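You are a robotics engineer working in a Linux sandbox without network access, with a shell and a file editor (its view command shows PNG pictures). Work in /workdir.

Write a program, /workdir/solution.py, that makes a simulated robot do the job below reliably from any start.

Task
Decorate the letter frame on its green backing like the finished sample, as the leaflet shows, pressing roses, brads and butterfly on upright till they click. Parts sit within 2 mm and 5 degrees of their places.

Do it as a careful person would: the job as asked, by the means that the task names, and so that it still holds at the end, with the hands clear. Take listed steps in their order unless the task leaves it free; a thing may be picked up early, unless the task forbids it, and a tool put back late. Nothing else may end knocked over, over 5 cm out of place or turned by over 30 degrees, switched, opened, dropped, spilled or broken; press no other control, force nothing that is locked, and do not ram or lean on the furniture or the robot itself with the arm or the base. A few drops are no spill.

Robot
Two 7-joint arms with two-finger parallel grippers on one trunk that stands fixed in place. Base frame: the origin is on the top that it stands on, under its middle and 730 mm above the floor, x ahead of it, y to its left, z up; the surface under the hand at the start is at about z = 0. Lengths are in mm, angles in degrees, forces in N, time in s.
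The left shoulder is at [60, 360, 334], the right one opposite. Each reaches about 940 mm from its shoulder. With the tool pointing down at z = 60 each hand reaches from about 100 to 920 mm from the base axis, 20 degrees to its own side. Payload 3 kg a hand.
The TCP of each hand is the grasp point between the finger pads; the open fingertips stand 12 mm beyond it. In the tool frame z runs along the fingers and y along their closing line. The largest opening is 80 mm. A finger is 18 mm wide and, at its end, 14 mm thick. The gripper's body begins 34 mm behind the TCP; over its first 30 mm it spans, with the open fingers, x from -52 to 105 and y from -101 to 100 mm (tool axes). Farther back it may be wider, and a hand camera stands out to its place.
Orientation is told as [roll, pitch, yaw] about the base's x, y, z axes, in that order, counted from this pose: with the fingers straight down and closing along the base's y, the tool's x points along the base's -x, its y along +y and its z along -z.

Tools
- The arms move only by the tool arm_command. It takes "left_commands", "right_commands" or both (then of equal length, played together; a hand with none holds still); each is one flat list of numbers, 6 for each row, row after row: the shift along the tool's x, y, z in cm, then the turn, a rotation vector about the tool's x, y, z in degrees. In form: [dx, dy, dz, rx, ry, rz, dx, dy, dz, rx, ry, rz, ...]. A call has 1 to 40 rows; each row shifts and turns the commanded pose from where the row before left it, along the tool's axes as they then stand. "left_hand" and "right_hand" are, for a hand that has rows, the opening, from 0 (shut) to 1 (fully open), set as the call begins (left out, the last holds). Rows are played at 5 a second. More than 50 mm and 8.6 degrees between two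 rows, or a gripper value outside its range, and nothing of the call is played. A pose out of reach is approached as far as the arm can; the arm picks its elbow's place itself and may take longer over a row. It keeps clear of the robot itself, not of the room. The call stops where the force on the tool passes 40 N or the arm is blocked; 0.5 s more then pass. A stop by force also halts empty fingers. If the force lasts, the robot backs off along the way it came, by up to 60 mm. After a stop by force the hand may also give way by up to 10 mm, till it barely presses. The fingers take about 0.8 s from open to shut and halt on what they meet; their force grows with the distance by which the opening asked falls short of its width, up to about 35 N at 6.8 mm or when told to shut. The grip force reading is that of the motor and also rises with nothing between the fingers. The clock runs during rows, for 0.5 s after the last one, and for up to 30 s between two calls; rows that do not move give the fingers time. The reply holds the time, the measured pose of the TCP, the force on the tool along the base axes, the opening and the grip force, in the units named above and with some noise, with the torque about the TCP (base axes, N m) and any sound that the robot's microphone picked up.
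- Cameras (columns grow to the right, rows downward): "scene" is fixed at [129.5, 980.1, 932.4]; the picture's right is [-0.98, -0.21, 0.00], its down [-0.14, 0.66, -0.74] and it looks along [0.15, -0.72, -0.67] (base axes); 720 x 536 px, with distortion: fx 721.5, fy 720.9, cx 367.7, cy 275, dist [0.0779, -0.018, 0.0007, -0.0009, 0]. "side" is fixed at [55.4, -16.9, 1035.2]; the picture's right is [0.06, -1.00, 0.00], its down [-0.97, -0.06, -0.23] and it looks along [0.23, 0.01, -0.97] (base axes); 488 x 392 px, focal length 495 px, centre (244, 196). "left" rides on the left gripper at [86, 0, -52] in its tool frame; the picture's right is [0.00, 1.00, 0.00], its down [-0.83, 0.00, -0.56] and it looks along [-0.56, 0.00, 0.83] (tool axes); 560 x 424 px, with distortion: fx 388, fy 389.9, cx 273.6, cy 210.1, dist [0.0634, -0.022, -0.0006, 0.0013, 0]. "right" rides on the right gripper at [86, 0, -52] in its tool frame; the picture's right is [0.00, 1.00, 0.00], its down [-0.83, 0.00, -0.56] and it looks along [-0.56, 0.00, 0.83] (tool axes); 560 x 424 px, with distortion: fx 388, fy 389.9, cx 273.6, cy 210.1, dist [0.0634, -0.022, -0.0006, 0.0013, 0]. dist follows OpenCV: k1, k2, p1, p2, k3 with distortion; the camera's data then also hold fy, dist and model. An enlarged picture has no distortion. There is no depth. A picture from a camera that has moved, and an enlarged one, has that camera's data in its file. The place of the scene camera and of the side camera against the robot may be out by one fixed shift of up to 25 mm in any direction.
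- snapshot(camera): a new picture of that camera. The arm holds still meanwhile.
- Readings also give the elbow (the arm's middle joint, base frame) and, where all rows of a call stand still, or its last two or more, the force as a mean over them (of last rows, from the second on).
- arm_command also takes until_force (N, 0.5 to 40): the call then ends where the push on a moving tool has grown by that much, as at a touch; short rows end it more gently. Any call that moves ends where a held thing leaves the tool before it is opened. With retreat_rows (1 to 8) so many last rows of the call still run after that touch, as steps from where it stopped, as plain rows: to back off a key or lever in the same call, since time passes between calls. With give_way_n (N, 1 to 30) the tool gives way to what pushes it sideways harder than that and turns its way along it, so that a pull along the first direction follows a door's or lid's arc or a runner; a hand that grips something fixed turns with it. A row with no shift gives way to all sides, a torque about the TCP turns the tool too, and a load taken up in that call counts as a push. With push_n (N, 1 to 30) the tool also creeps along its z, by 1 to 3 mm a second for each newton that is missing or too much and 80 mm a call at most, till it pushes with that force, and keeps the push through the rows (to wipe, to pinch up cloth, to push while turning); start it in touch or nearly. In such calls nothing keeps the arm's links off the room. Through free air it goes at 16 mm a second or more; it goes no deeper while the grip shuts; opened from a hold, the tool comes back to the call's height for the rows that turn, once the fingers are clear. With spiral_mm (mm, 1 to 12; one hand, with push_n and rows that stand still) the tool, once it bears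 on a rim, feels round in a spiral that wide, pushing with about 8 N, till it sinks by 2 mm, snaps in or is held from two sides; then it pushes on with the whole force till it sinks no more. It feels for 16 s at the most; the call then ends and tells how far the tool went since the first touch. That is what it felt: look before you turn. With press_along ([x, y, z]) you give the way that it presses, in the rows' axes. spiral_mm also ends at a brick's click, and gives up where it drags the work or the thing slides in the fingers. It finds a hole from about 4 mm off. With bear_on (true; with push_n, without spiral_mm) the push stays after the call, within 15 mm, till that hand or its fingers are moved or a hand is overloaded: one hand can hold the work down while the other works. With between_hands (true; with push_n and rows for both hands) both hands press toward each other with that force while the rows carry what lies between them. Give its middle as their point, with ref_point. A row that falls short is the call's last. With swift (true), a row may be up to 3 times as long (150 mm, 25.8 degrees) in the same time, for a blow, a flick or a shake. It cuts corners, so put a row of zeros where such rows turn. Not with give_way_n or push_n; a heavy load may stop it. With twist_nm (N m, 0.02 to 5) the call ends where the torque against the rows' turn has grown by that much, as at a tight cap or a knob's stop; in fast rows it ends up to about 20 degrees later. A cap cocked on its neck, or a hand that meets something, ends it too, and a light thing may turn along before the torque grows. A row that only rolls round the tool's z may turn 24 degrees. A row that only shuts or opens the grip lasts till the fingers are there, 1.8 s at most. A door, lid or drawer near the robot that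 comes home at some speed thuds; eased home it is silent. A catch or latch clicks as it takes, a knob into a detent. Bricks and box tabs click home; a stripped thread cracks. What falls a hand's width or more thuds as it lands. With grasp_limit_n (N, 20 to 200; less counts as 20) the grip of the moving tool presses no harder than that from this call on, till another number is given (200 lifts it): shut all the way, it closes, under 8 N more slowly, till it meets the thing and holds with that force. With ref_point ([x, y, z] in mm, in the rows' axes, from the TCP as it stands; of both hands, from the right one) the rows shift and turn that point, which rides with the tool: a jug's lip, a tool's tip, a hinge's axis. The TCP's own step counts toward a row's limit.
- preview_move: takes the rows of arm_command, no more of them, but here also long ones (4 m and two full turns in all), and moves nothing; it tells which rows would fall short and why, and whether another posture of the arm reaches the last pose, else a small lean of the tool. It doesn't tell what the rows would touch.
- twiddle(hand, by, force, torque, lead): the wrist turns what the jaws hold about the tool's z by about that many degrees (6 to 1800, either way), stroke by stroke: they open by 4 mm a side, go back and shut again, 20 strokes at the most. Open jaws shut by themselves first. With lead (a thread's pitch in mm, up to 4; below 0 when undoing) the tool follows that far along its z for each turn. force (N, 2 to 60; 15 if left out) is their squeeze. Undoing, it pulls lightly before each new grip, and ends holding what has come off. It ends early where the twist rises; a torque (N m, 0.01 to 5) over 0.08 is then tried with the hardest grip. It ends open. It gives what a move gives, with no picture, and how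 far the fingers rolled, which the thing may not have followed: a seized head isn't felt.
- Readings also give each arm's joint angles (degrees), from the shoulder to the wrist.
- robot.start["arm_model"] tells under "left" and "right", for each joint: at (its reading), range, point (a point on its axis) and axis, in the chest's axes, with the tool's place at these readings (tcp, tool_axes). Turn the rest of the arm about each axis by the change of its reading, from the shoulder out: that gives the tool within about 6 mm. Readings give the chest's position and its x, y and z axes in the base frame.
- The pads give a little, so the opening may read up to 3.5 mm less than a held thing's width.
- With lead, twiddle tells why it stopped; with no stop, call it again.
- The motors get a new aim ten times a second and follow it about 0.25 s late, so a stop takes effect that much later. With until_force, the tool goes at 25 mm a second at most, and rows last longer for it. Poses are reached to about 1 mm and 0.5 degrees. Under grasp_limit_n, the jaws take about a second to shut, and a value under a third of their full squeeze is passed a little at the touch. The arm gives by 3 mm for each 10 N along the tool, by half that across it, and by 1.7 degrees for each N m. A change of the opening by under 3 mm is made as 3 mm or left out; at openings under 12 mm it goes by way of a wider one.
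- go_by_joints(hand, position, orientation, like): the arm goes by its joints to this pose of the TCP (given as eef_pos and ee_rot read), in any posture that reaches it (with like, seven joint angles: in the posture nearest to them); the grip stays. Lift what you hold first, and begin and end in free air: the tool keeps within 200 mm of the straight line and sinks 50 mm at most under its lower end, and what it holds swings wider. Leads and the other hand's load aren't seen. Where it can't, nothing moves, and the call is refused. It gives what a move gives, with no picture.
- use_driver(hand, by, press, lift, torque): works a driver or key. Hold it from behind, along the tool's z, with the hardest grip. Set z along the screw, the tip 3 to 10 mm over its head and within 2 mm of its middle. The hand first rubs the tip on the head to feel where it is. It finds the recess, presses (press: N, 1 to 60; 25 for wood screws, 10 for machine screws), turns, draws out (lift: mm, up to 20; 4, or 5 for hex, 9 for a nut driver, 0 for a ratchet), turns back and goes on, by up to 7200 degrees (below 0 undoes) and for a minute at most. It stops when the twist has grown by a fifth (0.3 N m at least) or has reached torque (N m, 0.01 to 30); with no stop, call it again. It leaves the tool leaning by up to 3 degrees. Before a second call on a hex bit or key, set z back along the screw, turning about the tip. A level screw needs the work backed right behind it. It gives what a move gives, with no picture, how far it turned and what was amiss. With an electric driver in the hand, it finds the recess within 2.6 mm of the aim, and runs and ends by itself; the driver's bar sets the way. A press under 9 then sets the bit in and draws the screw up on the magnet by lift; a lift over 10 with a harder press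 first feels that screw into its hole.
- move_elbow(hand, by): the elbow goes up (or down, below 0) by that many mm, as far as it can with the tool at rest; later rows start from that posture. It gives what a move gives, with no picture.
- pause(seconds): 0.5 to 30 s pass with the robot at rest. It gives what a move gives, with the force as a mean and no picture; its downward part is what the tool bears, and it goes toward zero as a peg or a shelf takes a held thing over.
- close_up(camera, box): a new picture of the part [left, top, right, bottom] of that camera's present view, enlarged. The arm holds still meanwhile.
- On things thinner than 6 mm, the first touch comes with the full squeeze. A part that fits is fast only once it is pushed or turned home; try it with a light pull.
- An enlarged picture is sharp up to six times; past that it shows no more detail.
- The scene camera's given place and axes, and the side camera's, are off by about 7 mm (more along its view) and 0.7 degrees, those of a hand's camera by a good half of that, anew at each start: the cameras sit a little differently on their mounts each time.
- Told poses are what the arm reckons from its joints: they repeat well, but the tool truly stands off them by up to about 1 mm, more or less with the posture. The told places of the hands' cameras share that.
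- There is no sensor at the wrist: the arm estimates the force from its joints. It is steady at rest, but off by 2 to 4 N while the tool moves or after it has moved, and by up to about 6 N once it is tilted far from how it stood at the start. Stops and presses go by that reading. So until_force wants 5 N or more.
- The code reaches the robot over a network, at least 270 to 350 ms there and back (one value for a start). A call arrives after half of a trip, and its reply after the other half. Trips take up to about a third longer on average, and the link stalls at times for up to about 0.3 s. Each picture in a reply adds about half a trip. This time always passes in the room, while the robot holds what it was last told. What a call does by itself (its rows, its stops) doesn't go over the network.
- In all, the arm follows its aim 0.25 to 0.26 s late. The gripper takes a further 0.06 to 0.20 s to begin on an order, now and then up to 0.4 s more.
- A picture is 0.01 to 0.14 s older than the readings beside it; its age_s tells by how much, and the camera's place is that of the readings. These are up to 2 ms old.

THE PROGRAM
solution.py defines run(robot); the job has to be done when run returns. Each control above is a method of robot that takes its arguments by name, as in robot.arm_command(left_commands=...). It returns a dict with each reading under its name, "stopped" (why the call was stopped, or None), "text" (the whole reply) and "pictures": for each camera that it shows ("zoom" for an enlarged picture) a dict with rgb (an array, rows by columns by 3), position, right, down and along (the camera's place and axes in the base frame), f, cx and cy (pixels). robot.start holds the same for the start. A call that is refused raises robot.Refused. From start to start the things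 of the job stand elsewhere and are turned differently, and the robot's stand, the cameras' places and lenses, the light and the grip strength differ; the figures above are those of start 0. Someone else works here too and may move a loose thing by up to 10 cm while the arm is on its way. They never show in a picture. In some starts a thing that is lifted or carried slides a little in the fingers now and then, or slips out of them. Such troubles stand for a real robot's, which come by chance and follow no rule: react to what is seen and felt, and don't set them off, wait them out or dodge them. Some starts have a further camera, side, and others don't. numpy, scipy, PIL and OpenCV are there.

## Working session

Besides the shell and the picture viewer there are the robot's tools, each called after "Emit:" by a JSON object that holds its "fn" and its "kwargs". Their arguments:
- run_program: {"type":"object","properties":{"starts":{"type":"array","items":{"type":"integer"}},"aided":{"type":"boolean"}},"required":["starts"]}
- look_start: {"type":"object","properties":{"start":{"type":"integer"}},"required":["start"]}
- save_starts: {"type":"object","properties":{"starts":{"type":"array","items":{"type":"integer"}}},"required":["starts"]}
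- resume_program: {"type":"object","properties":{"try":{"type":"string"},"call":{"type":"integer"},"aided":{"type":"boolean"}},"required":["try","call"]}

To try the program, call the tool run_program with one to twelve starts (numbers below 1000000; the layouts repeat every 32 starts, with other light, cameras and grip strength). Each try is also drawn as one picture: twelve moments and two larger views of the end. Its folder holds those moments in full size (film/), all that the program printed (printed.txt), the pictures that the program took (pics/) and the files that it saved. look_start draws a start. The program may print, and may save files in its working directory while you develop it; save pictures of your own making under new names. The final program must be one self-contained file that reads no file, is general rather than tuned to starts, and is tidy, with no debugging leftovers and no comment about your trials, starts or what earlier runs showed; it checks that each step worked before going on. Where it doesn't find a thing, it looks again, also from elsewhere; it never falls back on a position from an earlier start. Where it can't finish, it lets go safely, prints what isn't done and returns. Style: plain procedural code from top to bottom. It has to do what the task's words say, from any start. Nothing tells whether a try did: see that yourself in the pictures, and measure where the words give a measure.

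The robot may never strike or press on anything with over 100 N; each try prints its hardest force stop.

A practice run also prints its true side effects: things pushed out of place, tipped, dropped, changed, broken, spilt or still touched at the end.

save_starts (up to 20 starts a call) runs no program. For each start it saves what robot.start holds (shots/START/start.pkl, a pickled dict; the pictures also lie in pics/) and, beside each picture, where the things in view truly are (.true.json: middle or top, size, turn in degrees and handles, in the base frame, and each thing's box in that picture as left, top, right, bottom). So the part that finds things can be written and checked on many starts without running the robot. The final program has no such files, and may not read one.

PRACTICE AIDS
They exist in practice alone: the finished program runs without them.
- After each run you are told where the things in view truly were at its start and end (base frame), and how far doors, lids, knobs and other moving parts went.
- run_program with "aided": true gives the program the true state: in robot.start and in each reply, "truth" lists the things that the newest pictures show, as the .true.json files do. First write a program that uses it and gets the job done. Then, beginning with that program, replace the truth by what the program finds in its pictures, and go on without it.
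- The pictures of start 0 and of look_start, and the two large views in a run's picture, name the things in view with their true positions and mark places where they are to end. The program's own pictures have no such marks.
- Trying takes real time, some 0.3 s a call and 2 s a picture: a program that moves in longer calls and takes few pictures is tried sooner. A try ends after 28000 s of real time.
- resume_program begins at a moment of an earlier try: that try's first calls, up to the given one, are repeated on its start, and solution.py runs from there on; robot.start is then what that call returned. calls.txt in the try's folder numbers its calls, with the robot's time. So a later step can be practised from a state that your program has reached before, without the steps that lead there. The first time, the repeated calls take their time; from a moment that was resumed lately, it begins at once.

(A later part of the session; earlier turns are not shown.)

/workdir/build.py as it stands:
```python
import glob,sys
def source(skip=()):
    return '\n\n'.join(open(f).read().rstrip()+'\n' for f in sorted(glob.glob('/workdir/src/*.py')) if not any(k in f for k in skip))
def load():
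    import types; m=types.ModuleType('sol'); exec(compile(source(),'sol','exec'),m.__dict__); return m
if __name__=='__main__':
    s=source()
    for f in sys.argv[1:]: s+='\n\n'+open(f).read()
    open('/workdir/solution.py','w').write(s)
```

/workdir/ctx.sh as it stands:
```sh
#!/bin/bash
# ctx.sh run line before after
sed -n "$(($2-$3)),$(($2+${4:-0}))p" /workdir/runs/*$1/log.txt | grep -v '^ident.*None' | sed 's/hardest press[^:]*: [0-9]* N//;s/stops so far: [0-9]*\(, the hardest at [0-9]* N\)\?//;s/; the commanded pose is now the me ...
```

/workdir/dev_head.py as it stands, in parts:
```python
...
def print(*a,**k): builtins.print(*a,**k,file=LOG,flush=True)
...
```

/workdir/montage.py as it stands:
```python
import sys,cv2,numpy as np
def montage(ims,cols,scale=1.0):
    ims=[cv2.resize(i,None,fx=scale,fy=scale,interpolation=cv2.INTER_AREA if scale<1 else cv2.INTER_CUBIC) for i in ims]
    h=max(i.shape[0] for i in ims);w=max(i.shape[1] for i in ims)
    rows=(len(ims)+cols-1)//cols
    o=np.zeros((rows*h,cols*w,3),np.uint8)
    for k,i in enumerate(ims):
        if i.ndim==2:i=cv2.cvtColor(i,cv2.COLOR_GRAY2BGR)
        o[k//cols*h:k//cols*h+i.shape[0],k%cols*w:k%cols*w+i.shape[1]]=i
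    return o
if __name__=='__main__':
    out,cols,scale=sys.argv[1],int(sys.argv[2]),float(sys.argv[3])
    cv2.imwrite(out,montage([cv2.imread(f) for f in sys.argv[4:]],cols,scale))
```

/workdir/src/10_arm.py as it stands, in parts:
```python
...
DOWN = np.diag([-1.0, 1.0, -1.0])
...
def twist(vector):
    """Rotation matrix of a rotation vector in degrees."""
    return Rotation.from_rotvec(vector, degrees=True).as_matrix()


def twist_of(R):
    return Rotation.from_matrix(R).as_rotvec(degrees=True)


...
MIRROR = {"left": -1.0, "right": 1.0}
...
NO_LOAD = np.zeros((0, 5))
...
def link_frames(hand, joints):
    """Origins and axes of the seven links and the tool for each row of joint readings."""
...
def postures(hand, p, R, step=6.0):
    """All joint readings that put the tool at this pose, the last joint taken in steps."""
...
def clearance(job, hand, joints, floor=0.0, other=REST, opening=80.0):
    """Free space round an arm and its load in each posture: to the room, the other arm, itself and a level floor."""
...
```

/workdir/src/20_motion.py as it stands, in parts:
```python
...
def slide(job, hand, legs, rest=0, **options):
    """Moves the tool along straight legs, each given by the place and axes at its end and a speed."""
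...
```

```bash
cd /workdir; grep -c leant runs/0[23]*/log.txt | grep -v ':0'; W=240 ./ctx.sh 030_start88 175 14 5; grep -n '"close_up\|165\b' runs/030_start88/calls.txt | head -3; sed -n 160,168p runs/030_start88/calls.txt | cut -c1-260; ls runs/030_start88 runs/030_start88/film
```

```text
runs/020_start77/log.txt:1
runs/030_start88/log.txt:4
ident 66 1 [459,-178,6] letter [459.7,-177.9,6.1] yaw -4.9 tilt 0.7 m244 s0.88 o0.10
plan letter right [461.8,-180.7,27.1] yaw -110 lean 44 w 49.6 cost 39.9 STAGE
 [157] t252.5 go_ l [450.1,-22.6,534.6] [18.6,8.7,-71.9] F[1.9,-3.9,-1.2] o79.9/0.1 [36,-2,16,92,-20,91,-22] 
 [158] t255.5 go_ l [341.7,359.3,608.3] [0,-0.1,-0.1] F[0.6,-3.8,0.5] o79.9/0.1 [0,-42,0,115,0,107,0] 
 [159] t257.9 go_ r [517.3,-247.3,254.1] [18.2,21.9,-35.3] F[-1,0.5,-0.2] o17.8/0.0 [-42,-6,46,136,38,59,20] 
 [160] t260.2 go_ r [442,-236.5,137.9] [0.4,44.4,-109.7] F[-0.6,1.5,-1.2] o17.8/0.1 [-84,29,93,158,77,11,39] 
 [161] t261.2 arm r [442.3,-236.8,137.1] [0.4,44.4,-109.5] F[-0.4,1.9,-1.5] o17.8/0.1 
ident 67 1 [460,-178,6] letter [458.8,-178.3,5.6] yaw -4.8 tilt 1.8 m221 s0.84 o0.11
plan letter right [461.2,-178.6,25.3] yaw -109 lean 25 w 49.6 cost 21.0 STAGE
 [163] t263.6 arm r [457.9,-187.3,69.8] [1.9,25.6,-109.1] F[-0.1,1.4,-0.3] o59.4/0.1 
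measure [67, 68] letter [458.7,-178,4.6] yaw -4.8 tilt 0.4 s0.74 moved [-0.02,0.31,-1.02] [0.2,1.4,0]
plan letter right [460.7,-181.1,25.5] yaw -109 lean 45 w 49.6 cost 21.4 STAGE
 [165] t266.8 arm r [456.8,-191.4,70.4] [2,38.9,-107.6] F[0.2,1.5,0.5] o59.4/0.0 the right forearm leant on something, up to 164 N stopped in row 4 (right hand): the arm was blocked (forearm on something outside) STOP
 [166] t267.9 arm r [456.4,-189.5,72.1] [2.3,39,-107.1] F[0.1,0.8,-0.1] o59.4/0.1 the right forearm leant on something, up to 46 N stopped in row 2 (right hand): the arm was blocked (forearm on something outside) STOP
Setback: the fingers did not get down to the letter
 [167] t269.7 arm r [456.3,-189.5,72] [2.3,39,-107.1] F[-0.1,1.1,-0.1] o67.5/0.0 the right forearm leant on something, up to 27 N 
 [168] t271.3 arm r [442.7,-224.7,135.6] [2.3,39,-107.2] F[0.2,2.6,-0.7] o67.5/0.0 the right forearm leant on something, up to 7 N 
plan letter left [461.7,-178.4,24.2] yaw -110 lean 25 w 49.6 cost 44.6 STAGE
 [169] t274.0 go_ r [519.7,-243.6,246.8] [14.5,18.6,-37.3] F[-0.5,1.7,-0.8] o67.5/0.0 [-37,-5,44,137,34,55,25] 
 [170] t276.3 go_ r [342.4,-359.9,608.7] [0.1,-0.2,0] F[0.3,0.2,0.4] o67.5/0.1 [-0,-42,0,115,0,107,-0] 
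--
104:104 165.1 s arm_command
105:105 165.5 s close_up
165:165 266.8 s arm_command
160 260.2 s go_by_joints
161 261.2 s arm_command
162 261.5 s close_up
163 263.6 s arm_command
164 264.0 s close_up
165 266.8 s arm_command
166 267.9 s arm_command
167 269.7 s arm_command
168 271.3 s arm_command
runs/030_start88:
calls.txt
film
film.png
log.txt
pics
printed.txt
solution.py
states.pkl
tiles
views.pkl

runs/030_start88/film:
00_0s.png
01_44s.png
02_95s.png
03_136s.png
04_220s.png
05_307s.png
06_476s.png
07_655s.png
08_809s.png
09_946s.png
10_1166s.png
11_1326s.png
```

```bash
cd /workdir && cp solution.py sol_dev030.py && cat > solution.py <<'E'
def run(robot):
    s=robot.start
    print({k:v for k,v in s.items() if k.startswith('right') }); 
    r=robot.snapshot(camera='scene')
E
```

```text
(no output)
```

Emit:
{"fn": "resume_program", "kwargs": {"try": "030_start88", "call": 165}}

```text
start 88: the program ran to its end; ended at 267 s after 1 calls; force stops 0; side effects: none; picture: runs/031_start88/film.png
truly, at the start (base frame, mm): crackled frame middle [347.0, 369.0, 16.0], turned 19.0 degrees; dotted letter middle [460.0, -174.0, 13.0], turned -5.0 degrees; curled swirl middle [438.0, -272.0, 11.0], turned 82.0 degrees; long swirl middle [432.0, -361.0, 9.0], turned 65.0 degrees; leaf collar middle [197.0, -345.0, 10.0], turned 153.0 degrees; leaf collar middle [310.0, -206.0, 10.0], turned -3.0 degrees; cream frame rose middle [345.0, -325.0, 16.0], turned -90.0 degrees; pink frame rose middle [295.0, -138.0, 16.0], turned 41.0 degrees; teal frame rose middle [217.0, -219.0, 15.0], turned -6.0 degrees; teal frame rose middle [171.0, -132.0, 15.0], turned 49.0 degrees; teal frame rose middle [287.0, -327.0, 15.0], turned 173.0 degrees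; bronze butterfly middle [176.0, 293.0, 13.0], turned 24.0 degrees; brass letter brad middle [229.0, 213.0, 12.0], turned 81.0 degrees; steel letter brad middle [475.0, 144.0, 12.0], turned 5.0 degrees; steel letter brad middle [140.0, -9.0, 6.0], turned -51.0 degrees; pearl brad middle [486.0, 63.0, 14.0], turned 76.0 degrees
truly, at the end (base frame, mm): crackled frame middle [350.0, -5.0, 25.0], turned -90.0 degrees; dotted letter middle [460.0, -174.0, 13.0], turned -5.0 degrees; curled swirl middle [420.0, 58.0, 27.0], turned -90.0 degrees; long swirl middle [289.0, -67.0, 27.0], turned -90.0 degrees; leaf collar middle [197.0, -345.0, 10.0], turned 153.0 degrees; leaf collar middle [310.0, -206.0, 10.0], turned -3.0 degrees; cream frame rose middle [345.0, -325.0, 16.0], turned -90.0 degrees; pink frame rose middle [295.0, -138.0, 16.0], turned 41.0 degrees; teal frame rose middle [217.0, -219.0, 15.0], turned -6.0 degrees; teal frame rose middle [171.0, -132.0, 15.0], turned 49.0 degrees; teal frame rose middle [287.0, -327.0, 15.0], turned 173.0 degrees; bronze butterfly middle [176.0, 293.0, 13.0], turned 24.0 degrees; brass letter brad middle [229.0, 213.0, 12.0], turned 81.0 degrees; steel letter brad middle [475.0, 144.0, 12.0], turned 5.0 degrees; steel letter brad middle [140.0, -9.0, 6.0], turned -51.0 degrees; pearl brad middle [486.0, 63.0, 14.0], turned 76.0 degrees
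{'right_eef_pos': [456.9, -191.3, 70.5], 'right_ee_rot': [2.0, 38.9, -107.6], 'right_wrist_force': [0.2, 1.5, 0.5], 'right_ft_torque': [-0.36, -0.01, -0.02], 'right_opening': 59.4, 'right_finger_force': 0.0, 'right_joint angles': [-59.4, 57.3, 75.1, 152.2, 60.7, -20.3, 43.5], 'right_elbow': [270.0, -558.0, 487.0], "right joints allow a turn about the tool's z of": [90.0, -360.0]}
```

```bash
cd /workdir && cp sol_dev030.py solution.py && cat > t11.py <<'E'
from vw import *
def follow(hand,J,p,R,n=12):
    o,a=link_frames(hand,J); p0,R0=o[0,7],a[0,7]; out=[]
    s=MIRROR[hand]; sign=np.array([s,1,s,-1,s,-1,s])
    for t in np.linspace(0,1,n+1)[1:]:
        for _ in range(2):
            o,a=link_frames(hand,J); spin=a[0,:7,:,2]*sign[:,None]
            jac=np.c_[np.cross(spin,o[0,7]-o[0,:7])*np.pi/180,spin].T
            err=np.r_[p0+t*(p-p0)-o[0,7],twist_of(R0@twist(t*twist_of(R0.T@R))@a[0,7].T)]
            J=J+np.linalg.pinv(jac)@err
        out.append(J)
    return np.array(out)
E=lambda e:Rotation.from_euler('xyz',e,degrees=True).as_matrix()@DOWN
J=np.array([-84,29,93,158,77,11,39.])
print(link_frames('right',J)[0][0,3])
a=follow('right',J,np.array([457.9,-187.3,69.8]),E([1.9,25.6,-109.1])); print(a[::3]); 
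b=follow('right',a[-1],np.array([456.9,-191.3,70.5]),E([2,38.9,-107.6])); print(b[-1], link_frames('right',b[-1])[0][0,3])
obs=np.array([-59.4,57.3,75.1,152.2,60.7,-20.3,43.5]); print(obs,link_frames('right',obs)[0][0,3])
job=SimpleNamespace(backing=SimpleNamespace(p=np.array([350,-4.5,14])),fixed_cameras=[],load={'right':NO_LOAD})
print(clearance(job,'right',np.array([J,a[-1],b[-1],obs]),-40))
F=postures('right',np.array([456.9,-191.3,70.5]),E([2,38.9,-107.6])); print(np.c_[F,clearance(job,'right',F,-40)].round(0))
E
python3 t11.py
```

```text
[ 157.55 -499.99  612.47]
[[-79.98  28.78  90.69 157.14  78.34   9.19  38.59]
 [-67.75  29.41  83.31 154.34  81.31   3.17  38.  ]
 [-56.24  31.4   76.25 151.43  82.19  -3.21  39.06]
 [-44.38  31.55  68.4  148.9   80.48  -7.03  43.67]]
[-59.55  58.26  75.56 151.68  62.6  -20.98  41.29] [ 270.57 -560.5   482.74]
[-59.4  57.3  75.1 152.2  60.7 -20.3  43.5] [ 269.82 -558.17  486.86]
[ 24.62  27.92 -20.41 -18.84]
[[ -86.   89.   63.  149. -108.   36. -189. -104.]
 [ -78.   75.   61.  147. -106.   23. -183. -102.]
 [ -72.   65.   58.  146. -106.   13. -177.  -84.]
 [ -66.   58.   55.  144. -108.    6. -171.  -65.]
 [ -62.   55.   52.  143. -111.    1. -165.  -50.]
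 [ -59.   52.   51.  141. -115.   -1. -159.  -39.]
 [ -57.   51.   49.  140. -120.   -3. -153.  -31.]
 [ -50.   42.   67.  140.  121.   -4.   -9.   28.]
 [ -49.   40.   66.  141.  116.   -2.   -3.   28.]
 [ -47.   37.   65.  142.  112.    1.    3.   28.]
 [ -44.   33.   63.  144.  108.    5.    9.   28.]
 [ -37.   26.   56.  145.  106.   11.   15.   28.]
 [ -18.   18.   37.  147.  106.   21.   21.   28.]
 [  36.   15.  -16.  148.  108.   34.   27.   28.]
 [  77.   25.  -56.  150.  111.   48.   33.   28.]
 [  92.   40.  -70.  151.  116.   62.   39.   11.]
 [  99.   55.  -74.  153.  121.   75.   45.  -30.]
 [  94.  -89. -117.  149. -108.   36. -189. -104.]
 [ 102.  -75. -119.  147. -106.   23. -183. -102.]
 [ 108.  -65. -122.  146. -106.   13. -177.  -84.]
 [ 114.  -58. -125.  144. -108.    6. -171.  -65.]
 [ 118.  -55. -128.  143. -111.    1. -165.  -50.]
 [ 121.  -52. -129.  141. -115.   -1. -159.  -39.]
 [ 123.  -51. -131.  140. -120.   -3. -153.  -31.]
 [ 130.  -42. -113.  140.  121.   -4.   -9.   28.]
 [ 131.  -40. -114.  141.  116.   -2.   -3.   28.]
 [ 133.  -37. -115.  142.  112.    1.    3.   28.]
 [ 136.  -33. -117.  144.  108.    5.    9.   28.]
 [ 143.  -26. -124.  145.  106.   11.   15.   28.]
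 [ 162.  -18. -143.  147.  106.   21.   21.   28.]
 [-103.  -25.  124.  150.  111.   48.   33.   28.]
 [ -88.  -40.  110.  151.  116.   62.   39.   11.]
 [ -81.  -55.  106.  153.  121.   75.   45.  -30.]]
```

```bash
cd /workdir
cat > junk.py <<'E'
import re,glob,json,sys,numpy as np
NAME={'crackled frame':'frame','dotted letter':'letter','leaf collar':'collar','cream frame rose':'cream rose','pink frame rose':'pink rose','teal frame rose':'teal rose','bronze butterfly':'butterfly','brass letter brad':'brass brad','steel letter brad':'steel brad','pearl brad':'pearl'}
def truth(s):
    T={}
    for f in glob.glob(f'shots/{s%32}/pics/*.true.json'):
        d=json.load(open(f)); t=d if isinstance(d,list) else d.get('things',d)
        for x in t:
            if 'centre' in x: T[(NAME.get(x['name'],x['name']),tuple(x['centre']))]=x.get('tilt',0)
    return T
if __name__=='__main__':
  real={};junk=[]
  for d in sys.argv[1:]:
   for f in sorted(glob.glob(f'runs/{d}*/log.txt')):
    s=int(re.search(r'start(\d+)',f)[1]); T=truth(s); seen=set(); early=True
    for l in open(f):
        if l.startswith('plan'): early=False
        m=re.match(r'ident (\d+) (\d+) \S+ (.*?) (\[\S+\]) yaw \S+ tilt (\S+) m(\d+) s(\S+) o(\S+)',l)
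        if not m: continue
        k,p=m[3],np.array(eval(m[4])); near=[(q,t) for (q,c),t in T.items() if np.hypot(c[0]-p[0],c[1]-p[1])<16]
        if any(q==k for q,t in near) or k=='pearl' and int(m[6])>24 and float(m[7])>.7: real.setdefault((k,float(m[5])>20),[]).append((int(m[6]),float(m[7])))
        elif early or int(m[6])<28: junk.append(f"{s}/{m[1]}{'' if early else '*'} {k} {p.round(0).astype(int).tolist()} t{float(m[5]):.0f} m{m[6]} s{m[7]} {near or ''}")
  for k,v in sorted(real.items()): print(k,len(v),sorted(v)[:4])
  print('\n'.join(junk))
E
python3 junk.py 030 02 | cut -c1-130 | head -90
```

```text
('brass brad', False) 31 [(16, 0.59), (17, 0.61), (44, 0.82), (44, 0.85)]
('butterfly', False) 33 [(64, 0.7), (64, 0.7), (66, 0.76), (69, 0.76)]
('butterfly', True) 2 [(114, 0.76), (115, 0.77)]
('collar', False) 92 [(86, 0.65), (96, 0.71), (98, 0.71), (99, 0.69)]
('collar', True) 1 [(90, 0.67)]
('cream rose', False) 29 [(36, 0.61), (39, 0.6), (110, 0.73), (113, 0.73)]
('cream rose', True) 4 [(61, 0.63), (108, 0.77), (108, 0.78), (116, 0.81)]
('curled swirl', False) 34 [(84, 0.73), (88, 0.76), (94, 0.78), (96, 0.8)]
('letter', False) 32 [(96, 0.51), (99, 0.55), (123, 0.61), (177, 0.8)]
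('long swirl', False) 37 [(99, 0.79), (101, 0.8), (102, 0.79), (102, 0.8)]
('pearl', False) 60 [(15, 0.85), (22, 0.74), (25, 0.78), (28, 0.86)]
('pearl', True) 11 [(30, 0.69), (32, 0.72), (35, 0.95), (35, 0.97)]
('pink rose', False) 28 [(95, 0.74), (97, 0.75), (106, 0.79), (108, 0.81)]
('steel brad', False) 67 [(15, 0.59), (23, 0.57), (28, 0.63), (33, 0.67)]
('steel brad', True) 15 [(25, 0.59), (25, 0.71), (26, 0.73), (27, 0.73)]
('teal rose', False) 76 [(70, 0.85), (73, 0.78), (73, 0.86), (82, 0.81)]
('teal rose', True) 11 [(31, 0.68), (31, 0.68), (34, 0.76), (34, 0.76)]
101/35 pearl [-10, -442, 8] t101 m13 s0.52 
49/38 cream rose [552, -200, 5] t39 m32 s0.44 
49/39 steel brad [529, -177, 9] t94 m15 s0.56 
49/139* steel brad [526, -187, 8] t84 m17 s0.60 
49/141* steel brad [527, -187, 10] t96 m16 s0.59 
49/143* steel brad [527, -187, 10] t96 m17 s0.61 
49/145* steel brad [527, -187, 10] t96 m17 s0.60 
49/147* steel brad [527, -187, 10] t96 m17 s0.61 
49/149* steel brad [527, -187, 10] t96 m18 s0.62 
49/151* steel brad [527, -187, 10] t96 m16 s0.59 
49/153* steel brad [527, -187, 10] t96 m16 s0.59 
49/155* steel brad [527, -187, 10] t96 m17 s0.60 
70/32 steel brad [17, -437, 9] t93 m19 s0.62 
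70/34 pearl [531, -549, 9] t104 m14 s0.57 
70/35 pearl [49, -434, 7] t89 m23 s0.71 
71/22 steel brad [522, -72, 10] t97 m13 s0.62 
71/182* steel brad [533, -72, 9] t93 m16 s0.59 
71/182* steel brad [533, -72, 9] t93 m16 s0.59 
71/188* steel brad [438, 127, 31] t92 m16 s0.52 
71/189* steel brad [450, 129, 31] t91 m15 s0.57 
71/189* cream rose [433, 122, 22] t4 m17 s0.43 
71/194* steel brad [444, 175, 31] t88 m14 s0.56 
71/199* steel brad [453, 168, 23] t90 m14 s0.55 
71/215* steel brad [425, 29, 31] t90 m14 s0.55 
71/218* steel brad [453, 18, 23] t91 m14 s0.58 
71/219* steel brad [452, 26, 31] t93 m18 s0.63 
71/220* steel brad [424, 23, 31] t87 m18 s0.62 
71/221* steel brad [445, 23, 32] t102 m15 s0.56 
71/224* steel brad [444, 53, 30] t80 m15 s0.57 
71/225* steel brad [444, 53, 30] t81 m14 s0.56 
71/230* steel brad [444, 53, 30] t81 m16 s0.58 
71/232* steel brad [444, 53, 30] t80 m18 s0.62 
71/233* steel brad [444, 53, 30] t80 m15 s0.57 
71/235* steel brad [444, 53, 30] t80 m16 s0.59 
71/239* steel brad [444, 52, 30] t81 m14 s0.56 
71/240* steel brad [452, 26, 23] t92 m14 s0.60 
82/12 pearl [450, 126, 20] t141 m18 s0.71 [('steel brad', 0)]
88/182* steel brad [300, 134, 15] t88 m26 s0.75 
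88/182* steel brad [300, 134, 15] t88 m26 s0.75 
96/12 steel brad [535, 182, 9] t93 m14 s0.46 
96/13 steel brad [516, 177, 10] t98 m14 s0.63 
96/19 pearl [158, 121, 0] t8 m18 s0.65 
101/33 pearl [-9, -444, 7] t90 m14 s0.53 
70/34 steel brad [17, -437, 9] t92 m20 s0.62 
70/36 pearl [48, -434, 7] t90 m24 s0.73 
71/373* cream rose [530, -38, 5] t45 m22 s0.45 
71/430* steel brad [527, -60, 9] t94 m15 s0.55 
71/521* cream rose [239, 32, 19] t41 m20 s0.43 
71/536* steel brad [66, -440, 9] t87 m18 s0.62 
77/335* cream rose [542, -238, 5] t42 m22 s0.42 
81/42 steel brad [13, -435, 8] t83 m13 s0.52 
96/18 pearl [158, 121, 15] t166 m17 s0.56 
96/37 pearl [-13, -442, 8] t99 m15 s0.55 
```

```bash
cd /workdir && rm -rf src_ctx9 && cp -r src src_ctx9 && grep -n -i 'frame' src/42_shapes.py src/40_tables.py | cut -c1-220; sed -n 1,92p src/42_shapes.py | grep -n -B1 -A8 'def make_shapes'; grep -n "refine(" src/*.py | cut -c1-200
```

```text
src/42_shapes.py:69:    holes = [ring(circle(3.3, *peg), 8) for peg in FRAME_HOLES]
src/42_shapes.py:78:        "frame": shape_of([], at_heights(border, 0, 8), [ring(border[:4], 8, 3), ring(border[5:9], 8, 2)] + holes),
src/40_tables.py:3:FRAME_HOLES = [(-36, 91), (26, -95)]
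65-
66:def make_shapes():
67-    """The forms of all kinds of parts; each has its origin on its underside, the backing on its top."""
68-    border = np.r_[rectangle(163.7, 203.7)[[0, 1, 2, 3, 0]], rectangle(76, 112, 0, 4)[[0, 1, 2, 3, 0]]]
69-    holes = [ring(circle(3.3, *peg), 8) for peg in FRAME_HOLES]
70-    letter, eye = mirrored(LETTER_HALF), mirrored(LETTER_EYE)[1:]
71-    wings = [spline(np.reshape(wing, (-1, 2)), 32) * (side, 1) for wing in WINGS for side in (1, -1)]
72-    body = np.concatenate(at_heights(stroke([(0, -8.8, 3.4), (0, 8.8, 3.4)])[::3], 8, 12.7))
73-    leaves = [mirrored(LEAF, (1, -1, 1)) @ turn(2, 72 * i).T for i in range(5)]
74-    dome = [(7, 0), (7, 4)] + [(7 * np.cos(a), 8.2 + 7.2 * np.sin(a)) for a in np.linspace(0, 1.5, 8)]
src/45_fitting.py:51:def refine(views, shape, p, R, firmness, spreads=(1.5, 1.5, 1, 1, 0.6, 0.6, 0.4, 0.4, 0.3, 0.3)):
src/50_spotting.py:95:    p, R, _ = refine([view], SHAPES[kind], p, R, [0, 0, 1, 0.06, 0.06, 0], (first, first, 1, 1, 0.6, 0.6, 0.4, 0.3, 0.3))
src/50_spotting.py:116:    fits = [refine([view], SHAPES["frame"], p, turn(2, yaw + flip), [0, 0, 0.5, 0.5, 0.5, 0], (6, 5, 4, 3, 2, 1.5, 1, 1, 0.6, 0.4))
src/50_spotting.py:145:        p, R, _ = refine(views, shape, start - R @ shape.middle, R, [0, 0, 0.1, 0.02, 0.02, 0], steps)
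src/55_search.py:222:    return refine(views, SHAPES[board.kind], p, R, [0.3, 0.3, 2, 50, 50, 0.3], (reach, reach, 1.5, 1, 1, 0.6, 0.4, 0.4))
src/70_handling.py:41:        part.p, part.R, _ = refine(views, shape, p, R, [0, 0, 1.2 if even else 0.1, 50, 50, 0], FINE_STEPS)
src/70_handling.py:124:        p, R, share = refine([view], shape, tcp + swung @ (part.p - tcp) - drop * UP, swung @ part.R, firmness)
src/80_seating.py:55:    p, R, _ = refine(views, SHAPES[part.kind], seat_pose(job, seat)[0], levelled(part.R), [0.3, 0.3, 0.5, 0.3, 0.3, 0.02], FINE_STEPS)
```

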